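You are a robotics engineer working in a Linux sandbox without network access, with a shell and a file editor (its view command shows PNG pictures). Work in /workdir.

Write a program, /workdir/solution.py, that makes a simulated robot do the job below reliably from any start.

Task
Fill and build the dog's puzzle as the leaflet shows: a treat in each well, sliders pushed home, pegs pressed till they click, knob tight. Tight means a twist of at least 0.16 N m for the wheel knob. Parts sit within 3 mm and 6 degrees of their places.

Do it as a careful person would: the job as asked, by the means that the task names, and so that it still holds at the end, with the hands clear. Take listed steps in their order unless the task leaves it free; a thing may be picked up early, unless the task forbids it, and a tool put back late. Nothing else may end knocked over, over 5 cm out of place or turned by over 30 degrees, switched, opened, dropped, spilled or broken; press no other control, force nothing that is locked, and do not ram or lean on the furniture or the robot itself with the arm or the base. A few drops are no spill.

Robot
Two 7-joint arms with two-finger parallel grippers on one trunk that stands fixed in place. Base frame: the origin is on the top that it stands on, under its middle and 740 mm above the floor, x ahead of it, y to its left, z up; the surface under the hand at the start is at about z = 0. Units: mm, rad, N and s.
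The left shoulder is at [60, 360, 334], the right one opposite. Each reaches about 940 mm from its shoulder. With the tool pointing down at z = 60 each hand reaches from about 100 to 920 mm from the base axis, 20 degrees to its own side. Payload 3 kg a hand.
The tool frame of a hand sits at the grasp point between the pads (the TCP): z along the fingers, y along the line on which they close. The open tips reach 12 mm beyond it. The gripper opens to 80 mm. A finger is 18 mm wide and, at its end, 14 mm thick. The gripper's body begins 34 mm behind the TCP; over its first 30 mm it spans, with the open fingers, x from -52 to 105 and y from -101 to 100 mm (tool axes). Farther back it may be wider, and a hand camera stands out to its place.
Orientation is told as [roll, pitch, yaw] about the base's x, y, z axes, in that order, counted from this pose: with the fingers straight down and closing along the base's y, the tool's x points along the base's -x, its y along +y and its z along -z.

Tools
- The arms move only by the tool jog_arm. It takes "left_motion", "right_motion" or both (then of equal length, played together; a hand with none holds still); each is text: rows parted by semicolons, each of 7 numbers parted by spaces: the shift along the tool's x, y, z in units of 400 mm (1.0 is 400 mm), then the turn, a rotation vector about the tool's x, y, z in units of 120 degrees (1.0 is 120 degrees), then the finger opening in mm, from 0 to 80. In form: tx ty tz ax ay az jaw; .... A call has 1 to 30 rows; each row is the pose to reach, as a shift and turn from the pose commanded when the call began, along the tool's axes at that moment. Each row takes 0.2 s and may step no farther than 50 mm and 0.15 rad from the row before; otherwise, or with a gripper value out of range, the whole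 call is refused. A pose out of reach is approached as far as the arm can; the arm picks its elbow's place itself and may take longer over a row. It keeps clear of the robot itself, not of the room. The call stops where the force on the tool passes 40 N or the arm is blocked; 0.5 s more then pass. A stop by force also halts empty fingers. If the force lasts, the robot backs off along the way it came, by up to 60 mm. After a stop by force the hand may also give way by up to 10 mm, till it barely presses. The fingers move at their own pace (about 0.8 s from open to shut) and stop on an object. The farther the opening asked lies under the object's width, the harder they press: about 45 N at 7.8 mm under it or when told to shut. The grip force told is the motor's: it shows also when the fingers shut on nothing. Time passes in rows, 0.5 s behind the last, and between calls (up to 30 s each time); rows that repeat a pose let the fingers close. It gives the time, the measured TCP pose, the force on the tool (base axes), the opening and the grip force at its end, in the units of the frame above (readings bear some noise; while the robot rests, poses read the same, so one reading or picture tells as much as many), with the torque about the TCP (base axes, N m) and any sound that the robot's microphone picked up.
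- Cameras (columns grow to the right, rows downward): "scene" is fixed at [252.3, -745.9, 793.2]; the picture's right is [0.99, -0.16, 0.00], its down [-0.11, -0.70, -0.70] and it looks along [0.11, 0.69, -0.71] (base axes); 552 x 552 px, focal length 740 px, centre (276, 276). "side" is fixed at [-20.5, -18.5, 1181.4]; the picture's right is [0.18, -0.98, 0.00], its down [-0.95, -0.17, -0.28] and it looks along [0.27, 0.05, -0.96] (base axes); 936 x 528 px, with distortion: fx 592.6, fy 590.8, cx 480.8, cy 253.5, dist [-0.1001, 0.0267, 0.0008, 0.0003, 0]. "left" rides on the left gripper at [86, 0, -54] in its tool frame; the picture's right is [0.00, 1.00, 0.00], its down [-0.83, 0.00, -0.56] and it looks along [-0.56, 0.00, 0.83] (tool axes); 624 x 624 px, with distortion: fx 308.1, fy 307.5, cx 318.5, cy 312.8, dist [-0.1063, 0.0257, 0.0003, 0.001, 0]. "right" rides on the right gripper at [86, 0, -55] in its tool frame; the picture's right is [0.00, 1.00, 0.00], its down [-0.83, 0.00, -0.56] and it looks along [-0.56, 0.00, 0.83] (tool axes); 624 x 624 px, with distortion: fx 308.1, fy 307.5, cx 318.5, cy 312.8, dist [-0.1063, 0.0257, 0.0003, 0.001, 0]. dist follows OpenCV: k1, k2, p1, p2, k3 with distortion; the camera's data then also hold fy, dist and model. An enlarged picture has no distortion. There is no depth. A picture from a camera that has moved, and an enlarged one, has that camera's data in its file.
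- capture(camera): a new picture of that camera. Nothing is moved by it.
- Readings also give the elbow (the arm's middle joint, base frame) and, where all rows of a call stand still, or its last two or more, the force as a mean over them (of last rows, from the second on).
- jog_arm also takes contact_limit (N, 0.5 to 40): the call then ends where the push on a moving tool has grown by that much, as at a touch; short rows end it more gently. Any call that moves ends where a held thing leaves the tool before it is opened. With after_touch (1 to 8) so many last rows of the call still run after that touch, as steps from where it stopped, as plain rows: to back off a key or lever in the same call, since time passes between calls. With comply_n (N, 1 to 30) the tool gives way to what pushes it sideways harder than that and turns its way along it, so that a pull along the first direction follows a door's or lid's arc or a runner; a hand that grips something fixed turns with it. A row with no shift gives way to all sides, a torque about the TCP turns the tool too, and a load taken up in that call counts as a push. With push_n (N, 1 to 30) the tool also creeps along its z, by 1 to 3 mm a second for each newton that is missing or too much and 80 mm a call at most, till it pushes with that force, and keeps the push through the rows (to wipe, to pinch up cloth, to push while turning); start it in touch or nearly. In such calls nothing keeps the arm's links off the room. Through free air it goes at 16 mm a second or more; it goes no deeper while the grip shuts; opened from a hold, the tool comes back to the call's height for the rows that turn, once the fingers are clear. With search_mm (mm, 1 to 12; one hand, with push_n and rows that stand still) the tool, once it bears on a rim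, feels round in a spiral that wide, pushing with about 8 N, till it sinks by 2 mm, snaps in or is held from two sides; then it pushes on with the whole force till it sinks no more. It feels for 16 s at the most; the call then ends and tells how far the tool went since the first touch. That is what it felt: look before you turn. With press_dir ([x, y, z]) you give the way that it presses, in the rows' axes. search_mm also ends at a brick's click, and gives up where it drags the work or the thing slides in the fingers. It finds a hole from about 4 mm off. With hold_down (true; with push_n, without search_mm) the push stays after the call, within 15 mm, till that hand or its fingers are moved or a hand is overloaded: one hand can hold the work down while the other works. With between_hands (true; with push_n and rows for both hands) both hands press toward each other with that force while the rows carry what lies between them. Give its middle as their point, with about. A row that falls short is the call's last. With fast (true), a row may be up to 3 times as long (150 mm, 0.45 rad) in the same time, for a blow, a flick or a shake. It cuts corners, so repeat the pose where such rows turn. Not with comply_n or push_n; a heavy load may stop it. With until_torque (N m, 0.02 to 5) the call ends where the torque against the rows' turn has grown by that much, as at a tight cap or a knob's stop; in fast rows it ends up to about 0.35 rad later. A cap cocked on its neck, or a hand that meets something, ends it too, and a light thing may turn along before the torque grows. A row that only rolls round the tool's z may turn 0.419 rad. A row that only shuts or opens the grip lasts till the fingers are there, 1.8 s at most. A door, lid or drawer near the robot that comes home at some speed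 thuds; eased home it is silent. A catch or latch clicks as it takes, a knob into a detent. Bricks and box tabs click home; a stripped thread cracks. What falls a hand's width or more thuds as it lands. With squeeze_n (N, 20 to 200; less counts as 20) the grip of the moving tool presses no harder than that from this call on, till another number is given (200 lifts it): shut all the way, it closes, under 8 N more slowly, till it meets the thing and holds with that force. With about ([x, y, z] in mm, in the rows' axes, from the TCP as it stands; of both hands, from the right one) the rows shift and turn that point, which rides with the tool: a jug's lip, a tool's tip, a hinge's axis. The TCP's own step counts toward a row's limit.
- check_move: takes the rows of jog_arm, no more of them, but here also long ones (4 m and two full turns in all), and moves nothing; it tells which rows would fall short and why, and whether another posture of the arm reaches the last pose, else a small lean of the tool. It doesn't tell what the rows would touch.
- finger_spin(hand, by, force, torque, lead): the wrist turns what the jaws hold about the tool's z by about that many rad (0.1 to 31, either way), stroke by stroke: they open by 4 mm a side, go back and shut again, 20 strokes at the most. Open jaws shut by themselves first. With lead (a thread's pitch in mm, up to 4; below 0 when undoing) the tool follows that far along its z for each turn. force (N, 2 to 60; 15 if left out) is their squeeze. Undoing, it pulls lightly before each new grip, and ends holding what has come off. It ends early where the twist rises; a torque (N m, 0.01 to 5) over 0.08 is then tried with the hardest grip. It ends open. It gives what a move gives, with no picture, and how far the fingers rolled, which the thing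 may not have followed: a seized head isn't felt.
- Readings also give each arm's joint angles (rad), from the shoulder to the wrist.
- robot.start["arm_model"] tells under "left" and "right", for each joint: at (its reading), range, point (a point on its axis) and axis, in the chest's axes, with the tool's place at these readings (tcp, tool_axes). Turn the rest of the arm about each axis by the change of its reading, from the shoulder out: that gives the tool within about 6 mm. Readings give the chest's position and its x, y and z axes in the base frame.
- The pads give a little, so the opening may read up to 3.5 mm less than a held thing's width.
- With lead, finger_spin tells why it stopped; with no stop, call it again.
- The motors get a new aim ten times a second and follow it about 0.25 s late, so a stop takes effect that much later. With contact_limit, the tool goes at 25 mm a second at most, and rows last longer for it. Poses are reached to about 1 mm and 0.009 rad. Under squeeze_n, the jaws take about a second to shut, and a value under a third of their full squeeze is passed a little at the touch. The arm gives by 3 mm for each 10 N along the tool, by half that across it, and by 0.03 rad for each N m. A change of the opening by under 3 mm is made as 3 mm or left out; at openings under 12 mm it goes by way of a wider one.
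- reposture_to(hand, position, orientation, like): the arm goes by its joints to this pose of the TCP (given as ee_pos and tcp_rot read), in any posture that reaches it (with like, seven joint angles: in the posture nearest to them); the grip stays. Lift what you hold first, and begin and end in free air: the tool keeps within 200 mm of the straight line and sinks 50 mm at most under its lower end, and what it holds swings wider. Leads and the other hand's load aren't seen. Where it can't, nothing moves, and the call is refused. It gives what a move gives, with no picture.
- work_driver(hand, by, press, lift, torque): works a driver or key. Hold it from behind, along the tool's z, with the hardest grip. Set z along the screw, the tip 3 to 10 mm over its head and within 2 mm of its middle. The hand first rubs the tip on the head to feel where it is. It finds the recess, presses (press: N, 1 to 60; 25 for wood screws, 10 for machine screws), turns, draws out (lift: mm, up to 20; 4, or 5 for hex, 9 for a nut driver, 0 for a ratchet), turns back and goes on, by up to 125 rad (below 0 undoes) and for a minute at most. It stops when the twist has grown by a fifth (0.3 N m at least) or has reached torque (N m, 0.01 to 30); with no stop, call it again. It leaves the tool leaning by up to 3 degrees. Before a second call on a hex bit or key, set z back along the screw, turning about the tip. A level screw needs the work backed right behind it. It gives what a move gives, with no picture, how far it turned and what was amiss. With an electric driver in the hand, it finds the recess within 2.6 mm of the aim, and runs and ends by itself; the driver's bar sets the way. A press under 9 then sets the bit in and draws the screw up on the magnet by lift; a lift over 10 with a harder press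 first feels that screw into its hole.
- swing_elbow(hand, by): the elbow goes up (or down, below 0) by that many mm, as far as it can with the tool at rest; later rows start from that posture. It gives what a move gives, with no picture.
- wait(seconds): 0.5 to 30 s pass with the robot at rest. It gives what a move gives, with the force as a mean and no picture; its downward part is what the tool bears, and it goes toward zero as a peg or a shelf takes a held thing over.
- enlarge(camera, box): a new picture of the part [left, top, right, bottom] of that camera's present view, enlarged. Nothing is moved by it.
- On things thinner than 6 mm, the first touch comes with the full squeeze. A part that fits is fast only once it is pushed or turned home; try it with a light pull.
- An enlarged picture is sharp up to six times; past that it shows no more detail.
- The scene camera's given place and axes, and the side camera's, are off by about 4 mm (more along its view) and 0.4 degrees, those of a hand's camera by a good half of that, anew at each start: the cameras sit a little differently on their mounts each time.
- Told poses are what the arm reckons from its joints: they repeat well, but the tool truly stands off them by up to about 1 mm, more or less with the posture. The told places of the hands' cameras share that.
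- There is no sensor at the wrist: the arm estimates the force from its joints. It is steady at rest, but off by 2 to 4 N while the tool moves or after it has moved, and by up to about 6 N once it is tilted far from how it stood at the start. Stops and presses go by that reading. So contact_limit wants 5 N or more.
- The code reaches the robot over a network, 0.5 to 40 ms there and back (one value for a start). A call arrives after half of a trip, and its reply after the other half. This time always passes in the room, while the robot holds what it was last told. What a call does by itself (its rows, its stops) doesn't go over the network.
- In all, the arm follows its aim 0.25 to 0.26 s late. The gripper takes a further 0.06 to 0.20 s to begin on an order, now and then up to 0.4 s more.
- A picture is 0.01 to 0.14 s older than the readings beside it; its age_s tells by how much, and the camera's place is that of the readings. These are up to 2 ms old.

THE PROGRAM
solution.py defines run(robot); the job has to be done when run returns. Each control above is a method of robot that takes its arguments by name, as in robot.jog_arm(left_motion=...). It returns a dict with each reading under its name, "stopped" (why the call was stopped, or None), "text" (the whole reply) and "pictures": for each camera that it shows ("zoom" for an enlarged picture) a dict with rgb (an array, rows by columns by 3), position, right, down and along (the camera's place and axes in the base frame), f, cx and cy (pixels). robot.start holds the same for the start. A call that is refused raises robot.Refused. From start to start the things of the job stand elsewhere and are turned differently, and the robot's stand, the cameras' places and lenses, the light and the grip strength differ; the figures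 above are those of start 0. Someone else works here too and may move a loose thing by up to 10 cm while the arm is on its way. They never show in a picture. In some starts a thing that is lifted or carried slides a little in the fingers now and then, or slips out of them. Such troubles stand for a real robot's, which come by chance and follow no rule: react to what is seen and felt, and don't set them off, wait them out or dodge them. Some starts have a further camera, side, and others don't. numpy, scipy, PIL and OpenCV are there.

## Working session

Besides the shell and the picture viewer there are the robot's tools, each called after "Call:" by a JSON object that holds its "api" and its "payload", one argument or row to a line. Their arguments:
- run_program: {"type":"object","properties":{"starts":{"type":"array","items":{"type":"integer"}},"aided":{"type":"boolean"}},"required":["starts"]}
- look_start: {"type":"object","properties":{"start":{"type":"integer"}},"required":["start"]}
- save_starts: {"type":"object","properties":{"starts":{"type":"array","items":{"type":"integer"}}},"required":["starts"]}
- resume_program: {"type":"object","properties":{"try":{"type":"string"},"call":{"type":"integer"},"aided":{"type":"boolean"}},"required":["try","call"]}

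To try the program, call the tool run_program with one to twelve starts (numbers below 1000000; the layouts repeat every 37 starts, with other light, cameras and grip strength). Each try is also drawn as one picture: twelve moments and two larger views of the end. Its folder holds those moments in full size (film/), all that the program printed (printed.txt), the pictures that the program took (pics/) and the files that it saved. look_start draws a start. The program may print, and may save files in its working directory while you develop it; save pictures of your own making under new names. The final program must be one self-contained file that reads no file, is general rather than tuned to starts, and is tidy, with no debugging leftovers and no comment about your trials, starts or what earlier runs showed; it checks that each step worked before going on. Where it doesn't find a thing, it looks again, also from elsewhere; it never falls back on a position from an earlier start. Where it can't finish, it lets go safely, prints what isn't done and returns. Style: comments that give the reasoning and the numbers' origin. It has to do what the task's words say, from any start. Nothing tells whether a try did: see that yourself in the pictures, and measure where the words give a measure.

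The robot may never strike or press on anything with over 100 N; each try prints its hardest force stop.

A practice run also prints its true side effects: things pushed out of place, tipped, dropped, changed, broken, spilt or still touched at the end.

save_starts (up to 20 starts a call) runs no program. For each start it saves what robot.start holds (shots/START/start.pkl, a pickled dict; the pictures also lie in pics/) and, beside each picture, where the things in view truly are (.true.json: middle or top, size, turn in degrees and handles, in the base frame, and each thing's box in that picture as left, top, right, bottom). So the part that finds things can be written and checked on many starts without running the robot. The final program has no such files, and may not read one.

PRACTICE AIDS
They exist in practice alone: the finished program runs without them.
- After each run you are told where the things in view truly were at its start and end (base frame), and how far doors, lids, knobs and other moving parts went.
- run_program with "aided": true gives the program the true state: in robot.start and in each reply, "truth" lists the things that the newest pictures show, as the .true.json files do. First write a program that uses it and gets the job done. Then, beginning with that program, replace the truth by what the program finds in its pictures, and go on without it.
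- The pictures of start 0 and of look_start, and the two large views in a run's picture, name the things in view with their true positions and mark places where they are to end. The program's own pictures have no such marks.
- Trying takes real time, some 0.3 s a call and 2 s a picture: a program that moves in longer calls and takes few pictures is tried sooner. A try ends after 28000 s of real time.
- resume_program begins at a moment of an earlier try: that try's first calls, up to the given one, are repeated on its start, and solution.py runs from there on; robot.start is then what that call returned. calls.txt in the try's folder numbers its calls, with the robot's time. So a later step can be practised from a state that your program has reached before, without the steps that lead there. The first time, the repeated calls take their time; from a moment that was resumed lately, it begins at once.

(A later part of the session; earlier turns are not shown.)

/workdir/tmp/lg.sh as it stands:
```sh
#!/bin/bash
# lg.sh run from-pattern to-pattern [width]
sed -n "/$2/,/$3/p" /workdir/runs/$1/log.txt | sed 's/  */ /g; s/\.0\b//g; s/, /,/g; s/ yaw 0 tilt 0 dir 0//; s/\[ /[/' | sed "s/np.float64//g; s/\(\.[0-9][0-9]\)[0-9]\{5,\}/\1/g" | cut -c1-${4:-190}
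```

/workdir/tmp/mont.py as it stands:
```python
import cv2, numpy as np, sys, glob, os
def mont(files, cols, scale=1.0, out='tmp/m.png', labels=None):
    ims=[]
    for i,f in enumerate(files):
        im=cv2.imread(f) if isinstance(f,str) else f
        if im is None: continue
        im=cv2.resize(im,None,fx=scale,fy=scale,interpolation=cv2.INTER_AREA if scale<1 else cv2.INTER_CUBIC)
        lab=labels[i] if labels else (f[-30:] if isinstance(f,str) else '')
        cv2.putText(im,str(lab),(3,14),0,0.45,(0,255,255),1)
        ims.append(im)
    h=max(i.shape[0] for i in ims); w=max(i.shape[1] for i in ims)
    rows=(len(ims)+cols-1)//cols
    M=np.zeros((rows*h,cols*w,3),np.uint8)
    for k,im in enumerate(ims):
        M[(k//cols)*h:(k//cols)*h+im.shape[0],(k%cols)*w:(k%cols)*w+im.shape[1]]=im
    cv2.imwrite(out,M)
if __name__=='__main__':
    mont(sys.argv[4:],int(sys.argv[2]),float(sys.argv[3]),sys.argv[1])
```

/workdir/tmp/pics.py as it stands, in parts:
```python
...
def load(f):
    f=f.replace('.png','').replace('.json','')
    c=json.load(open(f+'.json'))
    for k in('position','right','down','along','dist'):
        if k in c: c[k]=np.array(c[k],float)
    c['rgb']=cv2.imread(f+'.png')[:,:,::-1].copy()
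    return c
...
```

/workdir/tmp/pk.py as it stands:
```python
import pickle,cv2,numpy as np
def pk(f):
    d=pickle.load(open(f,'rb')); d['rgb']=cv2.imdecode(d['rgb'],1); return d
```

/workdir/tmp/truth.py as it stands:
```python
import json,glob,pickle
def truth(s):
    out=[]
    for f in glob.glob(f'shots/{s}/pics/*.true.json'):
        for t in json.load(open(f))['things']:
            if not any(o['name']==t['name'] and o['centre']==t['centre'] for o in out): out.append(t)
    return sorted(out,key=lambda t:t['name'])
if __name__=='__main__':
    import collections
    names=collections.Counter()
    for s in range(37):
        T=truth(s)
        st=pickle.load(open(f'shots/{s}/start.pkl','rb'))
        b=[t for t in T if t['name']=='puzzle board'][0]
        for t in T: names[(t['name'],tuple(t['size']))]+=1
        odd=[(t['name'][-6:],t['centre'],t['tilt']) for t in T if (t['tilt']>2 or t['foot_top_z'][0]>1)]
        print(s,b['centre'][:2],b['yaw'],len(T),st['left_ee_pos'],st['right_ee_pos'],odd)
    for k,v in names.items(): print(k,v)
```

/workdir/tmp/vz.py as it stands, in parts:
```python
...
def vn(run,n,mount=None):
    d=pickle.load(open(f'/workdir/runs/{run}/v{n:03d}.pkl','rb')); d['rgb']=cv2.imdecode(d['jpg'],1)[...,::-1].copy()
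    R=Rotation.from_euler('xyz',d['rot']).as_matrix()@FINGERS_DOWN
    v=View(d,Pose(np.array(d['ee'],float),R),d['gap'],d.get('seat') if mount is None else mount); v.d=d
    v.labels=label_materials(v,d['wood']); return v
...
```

```bash
cd /workdir; cat tmp/vz.py | head -60; grep -h -A1 -E "finger_spin .*'by': 3.14" runs/02[68]_start*/log.txt | grep finger_spin | cut -c1-220; echo; for r in runs/02[68]_start*; do echo $r; grep -B3 -E "finger_spin .*'by': 3.14" $r/log.txt | grep -E "lower|load|push_n" | cut -c1-200; done
```

```text
import sys,pickle,glob,time,json
sys.path.insert(0,'/workdir/tmp')
import os
exec(''.join(open(f).read() for f in sorted(glob.glob('/workdir/src/[a-j]_*.py'))))
from pk import pk
from mont import mont
from truth import truth
def vpk(f,mount=None):
    d=pk(f); R=Rotation.from_euler('xyz',d['rot']).as_matrix()@FINGERS_DOWN
    v=View(d,Pose(np.array(d['ee'],float),R),d.get('gap',80),mount); v.d=d; return v
def vpng(f,wide=None,gap=80,mount=None):
    def ld(f):
        c=json.load(open(f[:-4]+'.json')); c['rgb']=cv2.imread(f)[:,:,::-1].copy(); return c
    c=ld(f); w=ld(wide) if wide else c
    A=np.array([w[k] for k in('right','down','along')]).T
    C=np.array([[0,1,0],[-0.8272,0,-0.562],[-0.562,0,0.8272]]).T
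    R=Rotation.from_matrix(A@C.T).as_matrix()
    return View(c,Pose(np.array(w['position'])-R@[86,0,-54.5],R),gap,mount)
def overlay(v,items,crop=None,size=620,mask=True):
    im=v.rgb[:,:,::-1].copy()
    if mask:
        cs,_=cv2.findContours(v.free,cv2.RETR_LIST,cv2.CHAIN_APPROX_NONE); cv2.drawContours(im,cs,-1,(255,128,0),1)
    x0=y0=0; w=im.shape[0]
    if crop:
        uv=np.vstack([v.project(p.to_base(s.hull)) for s,p in items]); c=(uv.max(0)+uv.min(0))/2; w=int(max((uv.max(0)-uv.min(0)).max()*crop,20)); x0,y0=(c-w/2).astype(int)
    k=size/w
    im=cv2.warpAffine(im,np.array([[k,0,-k*x0],[0,k,-k*y0]]),(size,size),flags=cv2.INTER_CUBIC)
    for s,p in items:
        own,t=s.edges(p.to_own(v.camera.middle)); o=np.ones(len(own)); uv=(v.project(p.to_base(own))-[x0,y0])*k
        for (a,b),oo in zip(uv,o):
            if abs(a)<5000 and abs(b)<5000: cv2.circle(im,(int(a*16),int(b*16)),14,(0,255,0) if oo else (255,255,0),-1,cv2.LINE_AA,4)
    return im
X,Y,Z=np.eye(3)
SETS=[('010',7),('010',11),('010',17),('010',19),('011',2),('011',9),('011',20),('011',24)]
def vstart(s,cam):
    st=pickle.load(open(f'/workdir/shots/{s}/start.pkl','rb'))
    R=Rotation.from_euler('xyz',st[cam+'_tcp_rot']).as_matrix()@FINGERS_DOWN
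    return View(st['pictures'][cam],Pose(np.array(st[cam+'_ee_pos'],float),R),80)
def allviews(starts=True):
    mounts=pickle.load(open('/workdir/tmp/mounts.pkl','rb'))
    for run,s in SETS:
        for H in 'LR':
            for n in('s%s0','s%s1','c%s0','c%s1','c%s2'): yield s,n%H,vpk(f'/workdir/runs/{run}_start{s}/{n%H}.pkl',mounts[s,H])
    if starts:
        for s in list(range(37))+[37,74,111]:
            for cam in('left','right'): yield s,cam,vstart(s,cam)
PAL=np.array([(0,0,0),(90,130,170),(0,255,0),(0,60,110),(0,128,255),(0,0,255),(0,255,255),(255,0,0),(255,0,255),(160,160,0),(60,60,60),(255,255,255)],np.uint8)
def vn(run,n,mount=None):
    d=pickle.load(open(f'/workdir/runs/{run}/v{n:03d}.pkl','rb')); d['rgb']=cv2.imdecode(d['jpg'],1)[...,::-1].copy()
    R=Rotation.from_euler('xyz',d['rot']).as_matrix()@FINGERS_DOWN
    v=View(d,Pose(np.array(d['ee'],float),R),d['gap'],d.get('seat') if mount is None else mount); v.d=d
    v.labels=label_materials(v,d['wood']); return v
def load_scene(f):
    d=pickle.load(open(f,'rb')); S=Scene(); P=lambda p:p and Pose(*p)
    S.table=np.unpackbits(d['table'])[:MAP.shape[0]*MAP.shape[1]].reshape(MAP.shape[:2]); S.board,S.pad,S.rack=P(d['board']),P(d['pad']),P(d['rack']); S.leaflet=d['leaflet']
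    S.loose=[Thing(KINDS[k],P(p)) for k,p in d['loose']]; S.placed={n:Thing(KINDS[k],P(p)) for n,(k,p) in d['placed'].items()}; S.d=d
    return S
def draw_scene(v,S):
    im=v.rgb[...,::-1].copy()
    for b in S.bodies():
[ 261.3]       call finger_spin left {'by': 3.141592653589793, 'force': 15, 'torque': 0.25, 'lead': 1.25} fingers rolled: 3.142 | strokes: 2 at [355.5, -206.5, 84.2] F [-0.4, 1.2, -1.3] q3 0.74
[ 236.9]       call finger_spin left {'by': 3.141592653589793, 'force': 15, 'torque': 0.25, 'lead': 1.25} fingers rolled: 3.142 | strokes: 3 at [441.0, -48.3, 86.1] F [-0.3, 0.1, 1.3] q3 0.15
[ 218.3]       call finger_spin left {'by': 3.141592653589793, 'force': 15, 'torque': 0.25, 'lead': 1.25} fingers rolled: 3.142 | strokes: 2 at [428.1, -29.6, 85.9] F [1.8, -2.1, 1.3] q3 0.74
[ 280.9]       call finger_spin left {'by': 3.141592653589793, 'force': 15, 'torque': 0.25, 'lead': 1.25} fingers rolled: 3.142 | strokes: 3 at [386.6, -147.8, 85.8] F [0.3, -0.5, -2.7] q3 0.17
[ 248.7]       call finger_spin left {'by': 3.141592653589793, 'force': 15, 'torque': 0.25, 'lead': 1.25} fingers rolled: 3.142 | strokes: 2 at [437.6, -41.4, 85.5] F [-1.8, -1.3, -0.5] q3 0.71
[ 255.2]       call finger_spin right {'by': 3.141592653589793, 'force': 15, 'torque': 0.25, 'lead': 1.25} fingers rolled: 3.142 | strokes: 3 at [312.5, -83.4, 86.4] F [0.8, 0.0, -0.1] q3 0.61
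[ 234.9]       call finger_spin left {'by': 3.141592653589793, 'force': 15, 'torque': 0.25, 'lead': 1.25} fingers rolled: 3.142 | strokes: 2 at [395.0, -119.2, 84.9] F [0.8, -1.9, -0.5] q3 0.84
[ 232.7]       call finger_spin left {'by': 3.141592653589793, 'force': 15, 'torque': 0.25, 'lead': 1.25} fingers rolled: 3.142 | strokes: 2 at [424.6, 68.0, 92.6] F [2.4, 0.2, 1.3] q3 0.4
[ 258.2]       call finger_spin left {'by': 3.141592653589793, 'force': 15, 'torque': 0.25, 'lead': 1.25} fingers rolled: 3.142 | strokes: 2 at [424.5, -24.9, 83.9] F [-0.3, 2.0, 1.5] q3 0.55
[ 244.5]       call finger_spin left {'by': 3.141592653589793, 'force': 15, 'torque': 0.25, 'lead': 1.25} fingers rolled: 3.142 | strokes: 3 at [409.4, 1.5, 86.1] F [-0.1, -1.5, -1.7] q3 0.71

runs/026_start1
runs/026_start20
[ 249.0]    load v89 [0.2, 0.0, 8.5] change [0.2, 0.0, 0.2] [0.0, 0.0, 0.0] score [0.91, 0.92, 0.92] base [355.6, -204.2, 139.3] yaw -29.9 tilt 0 dir 30 []
[ 252.4]   lower left err [-0.1, -0.3, 1.5] F [-2.5, 2.5, -1.0]
runs/026_start3
[ 214.9]    load v85 [1.1, -0.3, 7.7] change [-0.1, -0.3, -0.1] [0.0, 0.0, -0.0] score [0.91, 0.92, 0.93] base [439.5, -47.5, 139.0] yaw -45.2 tilt 0 dir 93 []
[ 217.9]   lower left err [1.0, -0.1, -0.8] F [1.8, -2.4, 0.7]
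runs/026_start4
[ 206.8]    load v87 [0.3, -0.3, 8.1] change [0.2, -0.3, 0.3] [-0.0, -0.0, 0.0] score [0.91, 0.9, 0.94] base [426.5, -31.7, 140.0] yaw -44.9 tilt 0 dir 90 []
[ 209.3]   lower left err [0.6, 0.5, 1.3] F [0.1, -1.4, 2.8]
runs/028_start1
[ 259.7]    load v91 [0.2, 0.1, 7.5] change [-0.0, 0.1, -0.0] [-0.0, 0.0, -0.0] score [0.93, 0.93, 0.93] base [384.8, -148.4, 139.1] yaw -59.9 tilt 0 dir 30 []
[ 262.1]   lower left err [0.4, 0.6, 0.6] F [1.6, -0.9, -1.3]
runs/028_start10
[ 231.3]    load v92 [0.9, -0.2, 8.5] change [0.1, -0.2, 0.1] [0.0, -0.0, 0.0] score [0.91, 0.93, 0.93] base [439.0, -41.6, 140.6] yaw -59.9 tilt 0 dir 64 []
[ 234.7]   lower left err [0.4, -0.2, 2.4] F [-4.0, 1.6, 6.3]
[ 240.0]       call jog_arm left {'push_n': 8, 'search_mm': 3.5, 'press_dir': [-1.5610814512108835e-18, 1.0098359298037389e-19, 1.0]} the left tool went since the first touch: [-0.4, 0.8, -3.0] | stop
runs/028_start11
[ 236.7]   lower right err [-0.7, -0.1, -1.0] F [1.9, 0.2, -2.1]
[ 237.6]       call jog_arm right {'push_n': 6}  at [312.8, -83.0, 87.2] F [-2.2, -5.0, 14.2] q3 0.7
runs/028_start12
runs/028_start2
[ 222.2]    load v89 [0.3, -0.1, 8.2] change [0.4, -0.1, 0.5] [0.0, 0.0, 0.0] score [0.9, 0.91, 0.91] base [395.3, -118.8, 139.5] yaw -14.9 tilt 0 dir 114 []
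[ 225.8]   lower left err [-0.5, 0.2, -0.8] F [1.8, -1.1, 1.0]
runs/028_start6
[ 220.4]    load v89 [0.0, 0.2, 9.1] change [0.3, 0.2, 0.4] [0.0, 0.0, -0.0] score [0.89, 0.92, 0.91] base [428.4, 70.9, 139.8] yaw -45.0 tilt 0 dir 102 []
[ 223.7]   lower left err [-0.7, -0.3, 1.3] F [0.2, 1.8, 2.0]
runs/028_start7
[ 246.5]    load v88 [0.3, -0.3, 8.2] change [0.6, -0.3, 0.8] [0.0, -0.0, 0.0] score [0.92, 0.92, 0.83] base [423.4, -26.6, 137.3] yaw -74.7 tilt 0 dir -60 []
[ 249.2]   lower left err [-0.4, -0.3, 0.8] F [-1.7, 0.8, -0.1]
runs/028_start8
[ 223.8]    load v89 [-0.1, 0.3, 8.9] change [0.2, 0.3, 0.2] [0.0, 0.0, -0.0] score [0.92, 0.94, 0.94] base [409.4, 0.5, 138.9] yaw -30.0 tilt 0 dir -120 []
[ 226.4]   lower left err [0.4, 0.2, -0.2] F [1.5, -1.3, 0.1]
[ 227.3]       call jog_arm left {'push_n': 6}  at [409.6, 2.2, 87.1] F [-1.8, 1.9, 9.0] q3 0.76
```

```bash
cd /workdir; ls runs/028_start6 | grep -v '^v[0-9]' | head -40; grep -n -i -B2 -A6 'finger_spin' runs/028_start6/calls.txt | cut -c1-260 | head -40
```

```text
calls.txt
film
film.png
loc.pkl
log.txt
pics
printed.txt
scene.pkl
scene_collar.pkl
scene_knob.pkl
scene_treat_1.pkl
scene_treat_2.pkl
scene_treat_3.pkl
scene_treat_4.pkl
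scene_treat_5.pkl
scene_treat_6.pkl
scene_treat_7.pkl
scene_treat_8.pkl
scene_wheel.pkl
solution.py
258-258 223.7 s jog_arm
259-259 224.7 s jog_arm
260:260 232.7 s finger_spin
261-261 234.4 s jog_arm
262-262 235.3 s jog_arm
263-263 235.3 s capture
264-264 235.6 s check_move
265-265 236.7 s jog_arm
266-266 236.8 s capture
```

```bash
cd /workdir; cat > tmp/m1.py <<'E'
from vz import *
ims=[]
for n in (89,90,91,98,100,104):
    v=vn('028_start6',n); ims.append(cv2.resize(v.rgb[...,::-1],(500,500)))
cv2.imwrite('/workdir/tmp/m1.png',np.vstack([np.hstack(ims[:3]),np.hstack(ims[3:])]))
E
cd tmp; python3 m1.py; cat ../runs/028_start6/printed.txt | tail -30 | cut -c1-250
```

```text
wheel: the wheel slipped out of the fingers
knob: the knob is not seen in its place
knob: the knob can't be put there as it is held
knob: the knob can't be put there as it is held
knob: the knob can't be put there as it is held
knob: the knob sits too far off the wrist's axis
knob: the knob sits too far off the wrist's axis
knob: the knob stays 3.4 mm above its seat
knob: the knob stays 3.1 mm above its seat
knob: the knob stays 3.1 mm above its seat
knob: the knob stays 4.1 mm above its seat
knob: the knob stays 6.1 mm above its seat
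knob: the knob can't be put there as it is held
Not done: knob, first slider, second slider, first peg, second peg, red cone, yellow cone, blue cone
 t 557.2
```

View /workdir/tmp/m1.png

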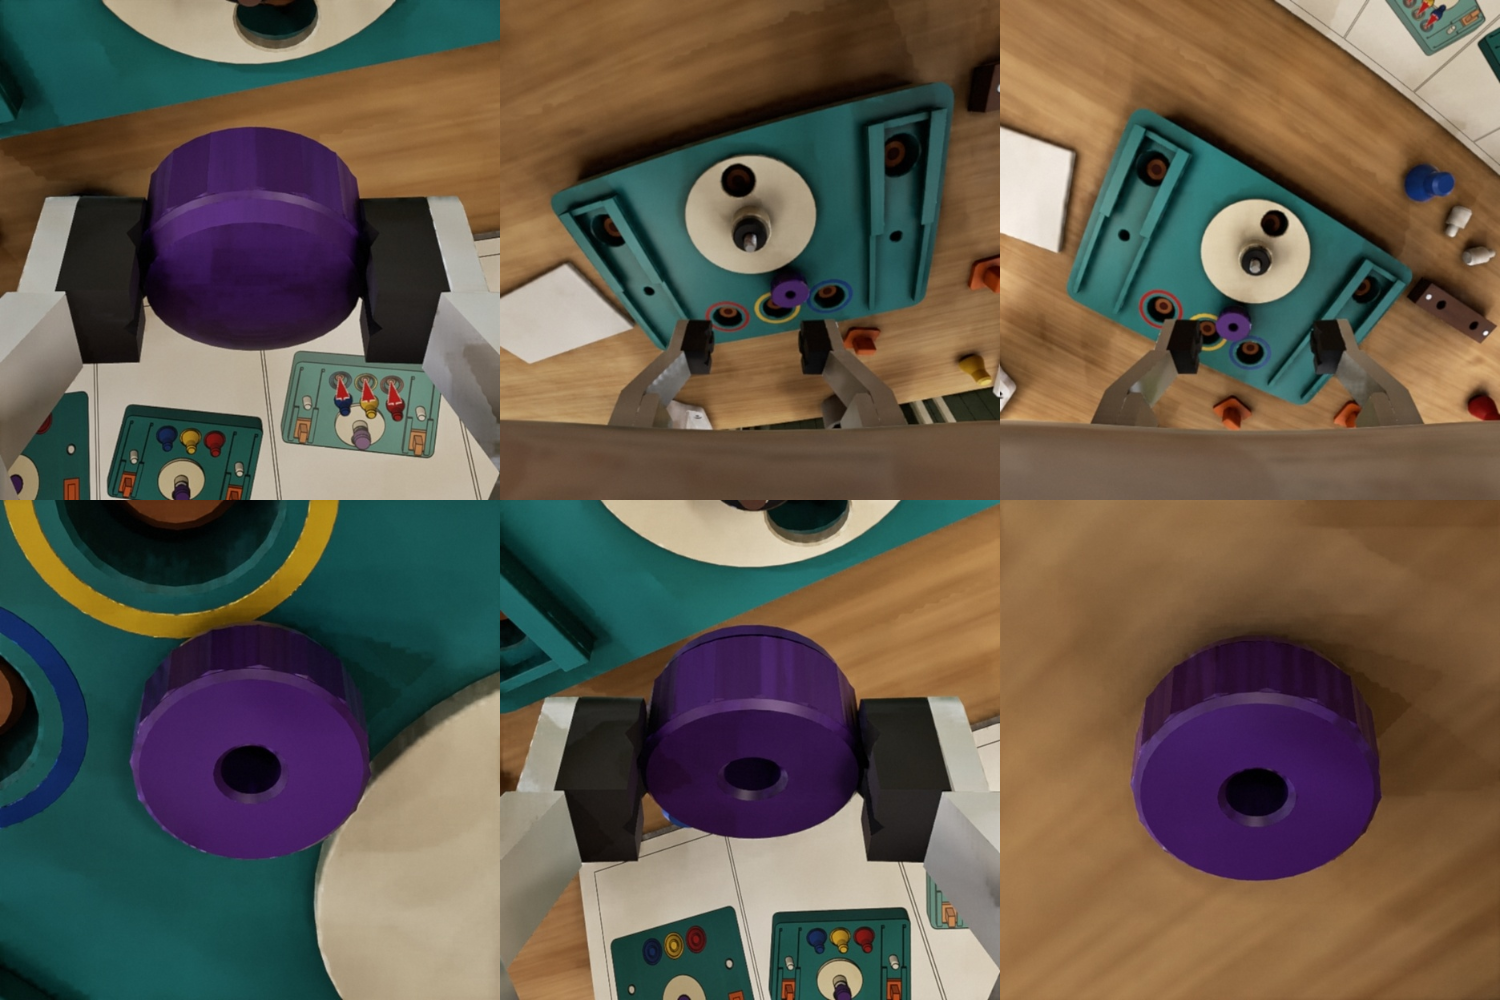

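```bash
cd /workdir; cat src/f_find.py; python3 -c "
import json
for t in json.load(open('shots/0/pics/000_scene.true.json')) if 0 else []: pass
" ; ls shots/0 shots/0/pics | head -20
```

```text
# ---------------------------------------------------------------------------------------------
# The parts, their places, and finding a part in a picture
# ---------------------------------------------------------------------------------------------

@dataclass(eq=False)
class Kind:
    """A sort of loose part."""
    name: str
    count: int
    shape: Shape
    materials: tuple  # its own, then those that it may pass for where it shines or is shaded
    grip: float  # the height above its foot at which the pads are to bear
    widths: tuple  # there, along its own x, and along y too if it is not round
    tilts: tuple = ()  # the turns (degrees, about its own x and y) at which it can also lie
    period: float = 0.0  # the turn about its axis after which it looks the same; 0 for any

    @property
    def lying(self):
        """The tilt at which it lies on its side, if it is round and can."""
        tilts = [x for x, _ in self.tilts if 90 <= x < 180 and not self.period]
        return math.radians(tilts[0]) if tilts else None

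    def rests(self):
        """The axes of all the ways it may lie, in steps that the edge fit can bridge."""
        upright = np.arange(0, self.period - 0.01, math.radians(15)) if self.period else [0]
        found = [turn_z(yaw) for yaw in upright]
        for tilt in self.tilts:
            yaws = np.arange(0, 6.2, math.radians(15)) if tilt[0] < 180 else [0]
            found += [turn_z(yaw) @ turn(np.radians([*tilt, 0])) for yaw in yaws]
        return found

    def resting(self, place, axes, floor):
        """The pose over this place with the lowest point on the floor."""
        depth = -(self.shape.hull @ axes[2]).min()
        return Pose(np.array([place[0], place[1], floor + depth]), axes)


# A treat may also lean on an edge. A fallen cone or slider lies on its rim and its head, which
# gives the odd angles.
KINDS = {kind.name: kind for kind in [
    Kind("wheel", 1, WHEEL, ("pale",), 14.5, (30,), (), 2 * math.pi),
    Kind("slider", 2, SLIDER, ("orange", "treat"), 16.5, (14, 26), ((116, 0), (0, 126)),
         math.pi),
    Kind("red cone", 1, CONE, ("red", "orange", "treat"), 30, (21.8,), ((106, 0),)),
    Kind("yellow cone", 1, CONE, ("yellow",), 30, (21.8,), ((106, 0),)),
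    Kind("blue cone", 1, CONE, ("blue",), 30, (21.8,), ((106, 0),)),
    Kind("knob", 1, KNOB, ("purple",), 11, (33.6,), ((90, 0), (180, 0))),
    Kind("treat", 8, TREAT, ("treat", "orange", "red"), 11, (22,), ((35, 0), (90, 0), (180, 0))),
    Kind("peg", 2, PEG, ("pale",), 23, (18,), ((90, 0), (180, 0))),
    Kind("collar", 1, COLLAR, ("black",), 8.5, (24,), ((90, 0),)),
]}


@dataclass(eq=False)
class Thing:
    kind: Kind
    pose: Pose

    def carried_by(self, frame):
        return Thing(self.kind, self.pose.carried_by(frame))

    def bodies(self):
        """Its convex pieces."""
        return [self.pose.to_base(piece) for piece in self.kind.shape.slices]

    @property
    def foot(self):
        return self.pose.to_base(self.kind.shape.hull)[:, 2].min()

    @property
    def top(self):
        return self.pose.to_base(self.kind.shape.hull)[:, 2].max()

    def outline(self, view):
        mask = np.zeros_like(view.free)
        for body in self.bodies():
            view.cover(mask, body)
        if self.kind.shape.window is not None:
            view.cover(mask, self.pose.to_base(self.kind.shape.window), 0)
        return mask & view.free


@dataclass
class Place:
    """Where a part belongs: its foot in the board's frame."""
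    name: str
    kind: Kind
    home: tuple
    entry: tuple  # where the hand lets it go, to be screwed, pushed or pressed home from there
    rim: float  # the height at which it may first touch something on its way down

    def thing(self, foot):
        return Thing(self.kind, self.kind.resting(foot, np.eye(3), foot[2]))


def leaflet_places():
    """In the leaflet's order. The wheel's window lies over the far well, along the board's y."""
    def place(name, kind, home, rim, entry=None):
        return Place(name, KINDS[kind], home, entry or home, rim)

    lips, sides = 41.0, list(zip(("first", "second"), CHANNELS))
    stack = BOARD_TOP + np.cumsum([0, WHEEL.height, COLLAR.height])
    return [
        *(place(f"treat {number}", "treat", (*well, WELL_FLOOR), lips)
          for number, well in enumerate(WELLS, 1)),
        place("wheel", "wheel", (*POST, stack[0]), POST_TOP),
        place("collar", "collar", (*POST, stack[1]), POST_TOP),
        place("knob", "knob", (*POST, stack[2]), POST_TOP, (*POST, 70.5)),  # the thread's start
        # A slider drops in where the channel has no lips, short of the peg's hole.
        *(place(f"{side} slider", "slider", (x, SLIDER_HOME, BOARD_TOP), lips, (x, -45, BOARD_TOP))
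          for side, x in sides),
        # A peg's 12 mm shank goes in freely but for the last 5.6 mm.
        *(place(f"{side} peg", "peg", (x, PEG_HOLE, BOARD_TOP - 12), lips,
                (x, PEG_HOLE, BOARD_TOP - 6)) for side, x in sides),
        *(place(f"{colour} cone", f"{colour} cone", (*well, BOARD_TOP - 7), BOARD_TOP)
          for colour, well in CONE_WELLS.items()),
    ]


PLACES = leaflet_places()


def centroid(mask):
    moments = cv2.moments(mask, True)
    return np.array([moments["m10"], moments["m01"]]) / max(moments["m00"], 1)


def patch_near(view, kind, guess):
    """The pixels of a kind's colours round the guess, following their middle a little way."""
    scale, centre = view.scale(guess), view.project(guess)
    size = np.ones((max(1, round(scale)),) * 2, np.uint8)
    mask = cv2.morphologyEx(made_of(view.labels, *kind.materials), cv2.MORPH_OPEN, size)
    reach = np.linalg.norm(kind.shape.hull, axis=1).max() + 2
    for slack in (6, 3, 1):
        disc = np.zeros_like(mask)
        cv2.circle(disc, [int(value) for value in centre], int((reach + slack) * scale), 1, -1)
        patch = mask & disc
        centre = centroid(patch) if patch.any() else centre
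    return patch


def overlap(outline, patch):
    return cv2.countNonZero(outline & patch) / max(cv2.countNonZero(outline | patch), 1)


def fit_window(view, pose, covers=()):
    """The wheel's turn shows in so few edge points that it is fitted apart from its place."""
    return fit([view], WHEEL, pose, swings(0.1 * UP), (8,), covers)


def refine(view, thing, floors):
    """Fits a thing's edges and sets it on the nearest of the floors. Gives the edge score."""
    kind, pose = thing.kind, thing.pose
    sight = unit(pose.middle - view.camera.middle)
    across = unit(np.cross(UP, pose.axes[:, 2]) + 1e-6 * X_AXIS)
    flat = abs(pose.axes[2, 2]) > 0.999
    turns = swings(0.2 * UP) if kind.shape is SLIDER or not flat else []
    if kind.name == "treat":
        turns = swings(0.25 * across, 0.25 * np.cross(pose.axes[:, 2], across))
    level_shifts = shifts(2 * X_AXIS, 2 * Y_AXIS)
    thing.pose, _ = fit([view], kind.shape, pose, level_shifts + shifts(5 * sight) + turns,
                        (4.0, 2.0))
    if kind.name == "treat" and abs(thing.pose.axes[2, 2]) > math.cos(0.2):
        thing.pose.axes, turns = pose.axes if flat else np.eye(3), []
    # Only its size tells how far off it is, to 1 % or so: only from close by does that
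    # outweigh the likeliest floor.
    doubt = 0.025 * np.linalg.norm(pose.middle - view.camera.middle)
    floor = min(floors, key=lambda height: abs(height - thing.foot) + doubt * (height != floors[0]))
    thing.pose.middle = thing.pose.middle + sight * (floor - thing.foot) / sight[2]
    thing.pose, score = fit([view], kind.shape, thing.pose, level_shifts + turns, ())
    if kind.shape is WHEEL:
        thing.pose, score = fit_window(view, thing.pose)
    return score


def spot_up(view, pose, known):
    """A treat's pose with its z towards the dark spot, by which alone its two ends differ.

    Seen edge-on, it keeps the direction known from an earlier look.
    """
    facing = unit(view.camera.middle - pose.middle) @ pose.axes[:, 2]
    rings = pose.to_base([circle(0, 0, math.copysign(TREAT.height / 2, facing), radius)[0]
                          for radius in (2.5, 7)])
    agrees = not known or known.axes[:, 2] @ pose.axes[:, 2] > 0
    if abs(facing) > (0.25 if known else 0.1) and view.shows(rings) > 0.8:
        middle, rim = np.median(view.sample(view.tones, view.project(rings))[..., 0], axis=1)
        agrees = (rim - middle > 0.3) == (facing > 0)  # the spot is darker by 0.6 to 0.9
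    return pose if agrees else Pose(pose.middle, pose.axes * [1, -1, -1])


def locate(view, kind, guess, floors, least, known=None):
    """The thing of this kind near the guess in an enlarged view, or None.

    Each way it may lie is laid over the patch of its colour, and those that match best have
    their edges fitted, after the pose known from an earlier look and the upright one. The
    product of edge score and overlap has to reach the least that is asked.
    """
    patch = patch_near(view, kind, guess)
    if not patch.any():
        return None
    centre, trials = centroid(patch), []
    for axes in ([known.axes] if known else []) + kind.rests():
        thing = Thing(kind, kind.resting(guess, axes, floors[0]))
        for _ in range(2):
            seen, wanted = view.on_level([centroid(thing.outline(view)), centre],
                                         thing.pose.middle[2])
            thing.pose.middle = thing.pose.middle + np.clip(wanted - seen, -25, 25)
        trials.append((overlap(thing.outline(view), patch), thing))
    first = bool(known) + (not kind.period)
    trials[first:] = sorted(trials[first:], key=lambda trial: -trial[0])
    trials = trials[:17 if kind.name == "treat" else 8]  # a treat looks alike all round
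    if known:  # unshifted, too, since a sheen on the wood can lead the patch astray
        trials.insert(1, (0, Thing(kind, replace(known))))
    best, best_score = None, 0.0
    for _, thing in trials:
        score = refine(view, thing, floors) * overlap(thing.outline(view), patch)
        if score > best_score + 0.01:
            best, best_score = thing, score
        if best_score > 0.72:
            break
    if best and kind.shape is TREAT:
        best.pose = spot_up(view, best.pose, known)
    return best if best_score > least else None


shots/0:
pics
start.pkl

shots/0/pics:
000_left.json
000_left.png
000_left.true.json
000_right.json
000_right.png
000_right.true.json
000_scene.json
000_scene.png
000_scene.true.json
000_side.json
000_side.png
000_side.true.json
```

```bash
cd /workdir; cat runs/028_start11/printed.txt | tail -22 | cut -c1-200; tmp/lg.sh 028_start11 '==== first slider attempt 0' '==== second slider attempt 2' 210 | grep -v -E 'board \[| check |locate|load v' | head -80
```

```text
first slider: no hand gets a close view
second slider: no hand can take the slider where it lies
second slider: no hand gets a close view
second slider: no hand gets a close view
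second slider: no hand gets a close view
second slider: no hand gets a close view
second slider: no hand gets a close view
second slider: no hand can take the slider where it lies
second slider: no hand can take the slider where it lies
second slider: no hand can take the slider where it lies
second slider: no hand can take the slider where it lies
second slider: no hand can take the slider where it lies
second slider: no hand gets a close view
Not done: second slider, first peg, second peg, red cone, yellow cone, blue cone
 t 686.5
[433.4] ==== first slider attempt 0 call 232
[433.4] plan slider [206.4,-413.2,13.2] yaw 136.7 tilt 0 dir 0 -> ((4.38),'left',None) 0.1s
[437.9] call swing_elbow left {'by': 26.72} at [318.3,688.7,347.6] F [1.4,-0.8,0.6] q3 -0.39
[437.9] approach left [206.4,-413.2,22.5] yaw 137 lean -0 hover 135 cost 3.93 REFUSED q [-0.5,-0.4,-0.4,2.4,-0.2,1.1,0.1]
[437.9] plan slider [206.4,-413.2,13.2] yaw 136.7 tilt 0 dir 0 -> ((6.11),'right',([483,93,0.5],0,None)) 0.3s
[437.9] approach right [209.8,-409.6,24.8] yaw 47 lean 55 hover 84.76 cost 2.55 REFUSED q [-0.9,-0.4,0,2.4,0,1.1,-0]
[437.9] plan slider [206.4,-413.2,13.2] yaw 136.7 tilt 0 dir 0 -> ((6.8),'left',([483,93,0.5],0,None)) 0.3s
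[437.9] approach left [209.8,-409.6,24.8] yaw 47 lean 55 hover 84.76 cost 3.2 REFUSED q [-0.5,-0.4,-0.4,2.4,-0.2,1.1,0.1]
[437.9] plan slider [206.4,-413.2,13.2] yaw 136.7 tilt 0 dir 0 -> None 0.0s
[437.9] approach left [206.4,-413.2,15] yaw 180 lean -0 hover 75 cost 2.28 REFUSED q [-0.5,-0.4,-0.4,2.4,-0.2,1.1,0.1]
[437.9] plan slider [206.4,-413.2,13.2] yaw 136.7 tilt 0 dir 0 -> None 0.0s
[437.9] approach left [206.4,-413.2,43.4] yaw 30 lean 34 hover 103.39 cost 2.56 REFUSED q [-0.5,-0.4,-0.4,2.4,-0.2,1.1,0.1]
first slider: no hand gets a close view
[437.9] ==== first slider attempt 1 call 234
[437.9] search slider False
[442.9] plan slider [233.9,-325.4,13.3] yaw 112 tilt 0 dir 0 -> ((2.17),'left',None) 0.0s
[446.4] approach left [235.4,-324.8,24.4] yaw -158 lean -15 hover 84.42 cost 1.82 ok q [0.6,1.1,0.9,1.5,-0.6,0.9,-1.2]
[446.4] plan slider [233.1,-323.6,13.2] yaw 111.9 tilt 0 dir 0 -> ((1.9),'left',None) 0.0s
[449.6] lower left err [0.3,0.3,0.1] F [0.8,-1.5,0.6]
[451.6] grip slider gap 13.3 load [1,0,11.3] 
[452.5] call swing_elbow left {'by': 52.90} left hand out of reach,approached as far as the arm can: row 1 at [235.2,-322.8,94.5] F [2.2,-0.7,-0.4] q3 0.87
[454.3] approach left [197.9,-172.7,55.4] yaw -87 lean -15 hover 115.41 cost 0.3 ok q [0.6,0.4,0.6,2.4,-0.6,0.2,0.2]
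[456.7] lower left err [-0.4,0.2,0.2] F [0.2,-1.6,0.4]
[460.4] approach left [198.6,-174.4,79.2] yaw -0 lean 17 hover 139.19 cost 0.3 ok q [0.7,0.4,0.6,2.1,0.1,0.8,1.2]
[460.4] inspect v101 first slider -> [-118.1,-44.1,44.2] yaw -0.8 tilt 0 dir 0 0.67 [-118.1,-44.1,44.2] yaw -0.8 tilt 0 dir 0 [([-118.3,-44.1,45],0.3,0)]
[462] approach left [199.9,-205.9,59.4] yaw 3 lean 15 hover 119.42 cost 1.06 ok q [0.8,0.5,0.5,2,0,0.7,1.3]
[464.6] lower left err [0.5,-0,0.1] F [-0.6,-0.7,0.4]
[472.9] inspect v104 first slider -> [-117.1,62.1,44.2] yaw -0.1 tilt 0 dir 0 0.56 [-117.1,62.1,44.2] yaw -0.1 tilt 0 dir 0 [([-117.3,61.7,45],0.2,0)]
[472.9] ==== second slider attempt 0 call 267
[472.9] plan slider [206.4,-413.2,13.2] yaw 136.7 tilt 0 dir 0 -> ((4.02),'right',None) 0.1s
[476.3] approach right [209.8,-409.6,24.8] yaw 47 lean 55 hover 84.76 cost 2.55 REFUSED q [-0.9,-0.4,0,2.4,0,1.1,-0]
[476.3] plan slider [206.4,-413.2,13.2] yaw 136.7 tilt 0 dir 0 -> ((4.11),'left',None) 0.2s
[476.3] approach left [206.4,-413.2,22.5] yaw 137 lean -0 hover 135 cost 3.93 REFUSED q [-0.5,-0.4,-0.4,2.4,-0.2,1.1,0.1]
[476.3] plan slider [206.4,-413.2,13.2] yaw 136.7 tilt 0 dir 0 -> ((6.37),'left',([483,93,0.5],0,None)) 0.3s
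[482.6] approach left [209.8,-409.6,24.8] yaw 47 lean 55 hover 84.76 cost 3.2 ok q [0.9,1.1,0.5,1.4,0.9,0.6,1.2]
[482.6] plan slider [206.7,-413.5,13.2] yaw 137.5 tilt 0 dir 0 -> ((6.18),'left',([483,93,0.5],0,None)) 0.2s
[482.6] approach left [210,-409.9,24.8] yaw 47 lean 55 hover 135 cost 3.3 REFUSED q [0.9,1.1,0.5,1.4,0.9,0.6,1.2]
[482.6] plan slider [206.7,-413.5,13.2] yaw 137.5 tilt 0 dir 0 -> None 0.0s
[482.6] approach left [206.7,-413.5,15] yaw 180 lean -0 hover 75 cost 2.25 REFUSED q [0.9,1.1,0.5,1.4,0.9,0.6,1.2]
[482.6] plan slider [206.7,-413.5,13.2] yaw 137.5 tilt 0 dir 0 -> None 0.0s
second slider: no hand can take the slider where it lies
[485.9] ==== second slider attempt 1 call 272
[485.9] plan slider [206.7,-413.5,13.2] yaw 137.5 tilt 0 dir 0 -> ((3.73),'left',None) 0.1s
[485.9] approach left [206.7,-413.5,22.5] yaw 137 lean -0 hover 82.5 cost 3.55 REFUSED q [0.9,0.9,0.5,1.5,0.9,0.6,1.3]
[485.9] plan slider [206.7,-413.5,13.2] yaw 137.5 tilt 0 dir 0 -> ((6.05),'left',([483,93,0.5],0,None)) 0.2s
[485.9] approach left [210,-409.9,24.8] yaw 47 lean 55 hover 135 cost 3.16 REFUSED q [0.9,0.9,0.5,1.5,0.9,0.6,1.3]
[485.9] plan slider [206.7,-413.5,13.2] yaw 137.5 tilt 0 dir 0 -> None 0.0s
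[485.9] approach left [206.7,-413.5,15] yaw 180 lean -0 hover 75 cost 2.26 REFUSED q [0.9,0.9,0.5,1.5,0.9,0.6,1.3]
[485.9] plan slider [206.7,-413.5,13.2] yaw 137.5 tilt 0 dir 0 -> None 0.0s
[485.9] approach left [206.7,-413.5,43.4] yaw 30 lean 34 hover 103.39 cost 2.55 REFUSED q [0.9,0.9,0.5,1.5,0.9,0.6,1.3]
second slider: no hand gets a close view
[492.7] ==== second slider attempt 2 call 274
```

```bash
cd /workdir; grep -n -E "force|blocked|====|untwist" runs/028_start11/log.txt | sed 's/  */ /g' | cut -c1-260 | grep -v -E "==== (treat [2-8]) attempt 0" | head -50; echo; tmp/lg.sh 028_start11 '==== second slider attempt 0' '==== second slider attempt 2' 330 | grep ' check ' | head -24
```

```text
25:[ 35.6] ==== treat 1 attempt 0 call 36
136:[ 190.1] ==== wheel attempt 0 call 166
146:[ 206.7] call jog_arm right {'contact_limit': 8.0} stopped in row 10 (right hand): the force on the tool changed by as much as was asked; the commanded pose now lies on the row's line, as far along as the tool got at [312.6, -82.6, 52.8] F [2.2, -1.6, 1.2]
150:[ 208.6] ==== collar attempt 0 call 182
166:[ 224.4] ==== knob attempt 0 call 200
176:[ 236.7] call jog_arm right {'contact_limit': 8.0} stopped in row 2 (right hand): the force on the tool changed by as much as was asked; the commanded pose now lies on the row's line, as far along as the tool got at [312.6, -83.2, 87.4] F [1.9, 0.2, -2.1] 
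179:[ 255.2] call finger_spin right {'by': 3.141592653589793, 'force': 15, 'torque': 0.25, 'lead': 1.25} fingers rolled: 3.142 | strokes: 3 at [312.5, -83.4, 86.4] F [0.8, 0.0, -0.1] q3 0.61
185:[ 294.0] call finger_spin right {'by': 7.5, 'force': 15, 'torque': 0.25, 'lead': 1.25} fingers rolled: 7.505 | strokes: 4 at [312.5, -83.4, 81.5] F [0.6, 1.1, 0.4] q3 0.34
186:[ 334.4] call finger_spin right {'by': 7.5, 'force': 15, 'torque': 0.25, 'lead': 1.25} fingers rolled: 7.505 | strokes: 4 at [312.4, -83.5, 79.2] F [0.6, 1.6, -0.6] q3 0.52
187:[ 364.8] call finger_spin right {'by': 7.5, 'force': 15, 'torque': 0.25, 'lead': 1.25} fingers rolled: 7.505 | strokes: 4 at [312.4, -83.6, 77.1] F [2.7, 1.3, 0.2] q3 0.32
188:[ 404.3] call finger_spin right {'by': 7.5, 'force': 15, 'torque': 0.25, 'lead': 1.25} fingers rolled: 7.505 | strokes: 4 at [312.8, -84.3, 74.7] F [2.2, -0.9, 0.0] q3 0.58
189:[ 431.4] call finger_spin right {'by': 7.5, 'force': 15, 'torque': 0.25, 'lead': 1.25} fingers rolled: 4.102 | strokes: 4 | stopped: the twist at the wrist rose to the torque asked for at [312.4, -83.8, 73.1] F [-0.4, -2.2, 0.3] q3 0.53
192:[ 433.4] ==== first slider attempt 0 call 232
230:[ 437.9] ==== first slider attempt 1 call 234
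253:[ 472.9] ==== second slider attempt 0 call 267
288:[ 485.9] ==== second slider attempt 1 call 272
321:[ 492.7] ==== second slider attempt 2 call 274
350:[ 492.7] ==== second slider attempt 3 call 274
379:[ 492.7] ==== second slider attempt 4 call 274
408:[ 492.7] ==== second slider attempt 5 call 274
437:[ 492.7] ==== second slider attempt 6 call 274
477:[ 539.2] ==== second slider attempt 7 call 300
483:[ 541.7] untwist left [0.7, 1.4, 1.4, 0.9, -0.8, 1.4, 1.8]
485:[ 544.3] call reposture_to left {'position': [592.4277089124432, -89.4482989135438, -54.94034684165581], 'orientation': [0.3255352820833493, -0.01147131536209689, 0.8279270016057008]} stopped (left hand): the force on the tool passed its limit at 62 N (the
486:[ 545.3] call reposture_to left {'position': [702.9273453693762, 184.76877032984416, -104.91473808206376], 'orientation': [0.44948413475673527, -0.3295339499659109, 1.0372044071099695]} stopped (left hand): the force on the tool passed its limit at 64 N (t
487:[ 546.3] call reposture_to left {'position': [722.1639894890626, 485.20894773710125, -93.21537255136423], 'orientation': [0.5850430153854826, -0.6486862123042932, 1.2032212710225105]} stopped (left hand): the force on the tool passed its limit at 40 N (the
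493:[ 552.3] untwisted [0.5, 1.4, 0.9, 1.0, 0.0, 1.3, -0.0]
500:[ 554.4] untwist left [0.4, 1.2, 0.9, 1.0, 0.1, 1.4, 0.1]
508:[ 564.6] untwisted [-0.0, 0.3, 0.0, 1.5, 0.0, 1.3, 0.0]
536:[ 579.3] ==== second slider attempt 8 call 325
542:[ 580.5] untwist left [-2.8, 0.9, 2.1, 2.4, -0.7, 1.4, 0.6]
555:[ 599.0] untwisted [-0.0, 0.4, 0.0, 1.5, -0.0, 1.3, 0.0]
584:[ 607.4] ==== second slider attempt 9 call 342
591:[ 609.4] untwist left [0.6, 1.4, 1.2, 1.2, -0.7, 0.9, 2.0]
592:[ 610.7] call reposture_to left {'position': [453.61854167962764, -232.8699792577088, -74.49999383385358], 'orientation': [0.14063069074923362, 0.234373068748277, 0.8535777939594733]} stopped (left hand): the force on the tool passed its limit at 40 N (the
593:[ 611.6] call reposture_to left {'position': [629.1600319609654, 69.47888264219478, -180.6876795621002], 'orientation': [0.2407762527822616, -0.13823411079376702, 1.1259734234103669]} stopped (left hand): the force on the tool passed its limit at 40 N (the
594:[ 612.6] call reposture_to left {'position': [679.9594706556603, 434.57292009929887, -198.23192862840926], 'orientation': [0.32900930603953416, -0.5148681402544593, 1.3646387894253196]} stopped (left hand): the force on the tool passed its limit at 50 N (t
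600:[ 618.8] untwisted [0.5, 1.4, 1.0, 1.2, 0.0, 1.3, -0.0]
616:[ 634.2] ==== second slider attempt 10 call 359
622:[ 635.9] untwist left [-2.8, 0.8, 2.2, 2.4, -0.7, 1.3, 0.6]
635:[ 652.0] untwisted [-0.0, 0.4, 0.0, 1.5, -0.0, 1.3, 0.0]
663:[ 662.4] ==== second slider attempt 11 call 376
670:[ 664.4] untwist left [0.6, 1.5, 1.3, 1.2, -0.9, 1.0, 2.0]
671:[ 665.7] call reposture_to left {'position': [378.02880319722846, -289.28337310275276, -44.068305205868796], 'orientation': [0.1469361269259692, 0.2989348271006518, 0.7586324988225353]} stopped (left hand): the force on the tool passed its limit at 40 N (t
672:[ 666.6] call reposture_to left {'position': [524.8680010445796, -85.32508286291664, -167.19397652343224], 'orientation': [0.2600152427556524, -0.013145187555705151, 0.9445678764309495]} stopped (left hand): the force on the tool passed its limit at 44 N (
673:[ 667.6] call reposture_to left {'position': [618.1043095437642, 176.2629376120831, -231.97311455397318], 'orientation': [0.3674761888050233, -0.32730680987688965, 1.0957360916314465]} stopped (left hand): the force on the tool passed its limit at 44 N (th
674:[ 668.6] call reposture_to left {'position': [639.1831636207445, 462.27614088609414, -231.33084835330533], 'orientation': [0.49365178929101555, -0.6395926369080643, 1.2059181924629625]} stopped (left hand): the force on the tool passed its limit at 44 N (t
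680:[ 674.9] untwisted [0.5, 1.5, 1.1, 1.2, 0.0, 1.3, -0.0]

[476.3] check right 11 right hand would fall short: row 10,11 (row 10: the arm would meet the robot's body; short by 5 mm and 0 rad; no clear posture reaches the last pose from here; it does with the tool turned by [-0.192,0.175,0] rad about the base axes)
[476.3] check right 12 right hand would fall short: row 11,12 (row 11: the arm would meet the robot's body; short by 7 mm and 0 rad; no clear posture reaches the last pose from here; it does with the tool turned by [-0.192,0.175,0] rad about the base axes)
[476.3] check right 11 right hand would fall short: row 10,11 (row 10: the arm would meet the robot's body; short by 5 mm and 0.035 rad; no clear posture reaches the last pose from here; it does with the tool turned by [-0.192,0.175,0] rad about the base axes)
[476.3] check right 12 right hand would fall short: row 11,12 (row 11: the arm would meet the robot's body; short by 12 mm and 0 rad; no clear posture reaches the last pose from here; it does with the tool turned by [-0.192,0.175,0] rad about the base axes)
[476.3] check right 11 right hand would fall short: row 10,11 (row 10: the arm would meet the robot's body; short by 6 mm and 0.035 rad; no clear posture reaches the last pose from here; it does with the tool turned by [-0.192,0.175,0] rad about the base axes)
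[476.3] check right 13 right hand would fall short: row 12,13 (row 12: the arm would meet the robot's body; short by 8 mm and 0.035 rad; no clear posture reaches the last pose from here; it does with the tool turned by [-0.192,0.175,0] rad about the base axes)
[476.3] check left 19 left hand would fall short: row 17,18,19 (row 17: the arm would meet the other arm; short by 30 mm and 0.035 rad; no clear posture reaches the last pose from here; it does with the tool turned by [-0.384,0.367,0] rad about the base axes)
[476.3] check left 20 left hand would fall short: row 18,19,20 (row 18: the arm would meet the other arm; short by 42 mm and 0.052 rad; no clear posture reaches the last pose from here; it does with the tool turned by [-0.384,0.367,0] rad about the base axes)
[476.3] check left 23 left hand would fall short: row 21,22,23 (row 21: the arm would meet the other arm; short by 47 mm and 0.052 rad; no clear posture reaches the last pose from here; it does with the tool turned by [-0.384,0.367,0] rad about the base axes)
[482.6] check left 2 left hand would fall short: row 1,2 (row 1: the arm would meet the robot's body; short by 42 mm and 0 rad; no clear posture reaches the last pose from here; it does with the tool turned by [-0.192,0.175,0] rad about the base axes)
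[482.6] check left 3 left hand would fall short: row 2,3 (row 2: the arm would meet the robot's body; short by 37 mm and 0 rad; no clear posture reaches the last pose from here; it does with the tool turned by [-0.192,0.175,0] rad about the base axes)
[482.6] check left 3 left hand would fall short: row 2,3 (row 2: the arm would meet the other arm; short by 6 mm and 0.017 rad; no clear posture reaches the last pose from here; it does with the tool turned by [-0.192,0.175,0] rad about the base axes)
[482.6] check left 4 left hand would fall short: row 4 (row 4: the arm would meet the robot's body; short by 101 mm and 0 rad; no clear posture reaches the last pose from here; it does with the tool turned by [-0.192,0.175,0] rad about the base axes)
[482.6] check left 12 left hand would fall short: row 11,12 (row 11: the arm would meet the other arm; short by 11 mm and 0.017 rad; no clear posture reaches the last pose from here; it does with the tool turned by [-0.192,0.175,0] rad about the base axes)
[482.6] check left 6 left hand would fall short: row 2,3,6 (row 2: the arm would meet the other arm; short by 17 mm and 0 rad; no clear posture reaches the last pose from here; it does with the tool turned by [-0.192,0.175,0] rad about the base axes)
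[482.6] check left 13 left hand would fall short: row 13 (row 13: the arm would meet the robot's body; short by 101 mm and 0 rad; no clear posture reaches the last pose from here; it does with the tool turned by [-0.192,0.175,0] rad about the base axes)
[482.6] check left 20 left hand would fall short: row 19,20 (row 19: the arm would meet the other arm; short by 9 mm and 0.017 rad; no clear posture reaches the last pose from here; it does with the tool turned by [-0.192,0.175,0] rad about the base axes)
[482.6] check left 23 left hand would fall short: row 21,22,23 (row 21: the arm would meet the other arm; short by 53 mm and 0.087 rad; no clear posture reaches the last pose from here; it does with the tool turned by [-0.367,0.367,0] rad about the base axes)
[482.6] check left 18 left hand would fall short: row 2,3,4,5,6,7,8,9,10,11,12,13,14,15,16,17,18 (row 2: the arm would meet the other arm; short by 17 mm and 0 rad; no clear posture reaches the last pose from here; it does with the tool turned by [-0.367,0.367,0] rad about the base axes)
[482.6] check left 24 left hand would fall short: row 22,23,24 (row 22: the arm would meet the other arm; short by 74 mm and 0.105 rad; no clear posture reaches the last pose from here; it does with the tool turned by [-0.367,0.367,0] rad about the base axes)
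[482.6] check left 30 left hand would fall short: row 28,29,30 (row 28: the arm would meet the other arm; short by 57 mm and 0.087 rad; no clear posture reaches the last pose from here; it does with the tool turned by [-0.367,0.367,0] rad about the base axes)
[485.9] check left 25 left hand would fall short: row 23,24,25 (row 23: the arm would meet the other arm; short by 52 mm and 0.105 rad; no clear posture reaches the last pose from here; it does with the tool turned by [-0.384,0.349,0] rad about the base axes)
[485.9] check left 25 left hand would fall short: row 23,24,25 (row 23: the arm would meet the other arm; short by 69 mm and 0.122 rad; no clear posture reaches the last pose from here; it does with the tool turned by [-0.384,0.349,0] rad about the base axes)
[485.9] check left 30 left hand would fall short: row 29,30 (row 29: the arm would meet the other arm; short by 54 mm and 0.105 rad; no clear posture reaches the last pose from here; it does with the tool turned by [-0.384,0.349,0] rad about the base axes)
```

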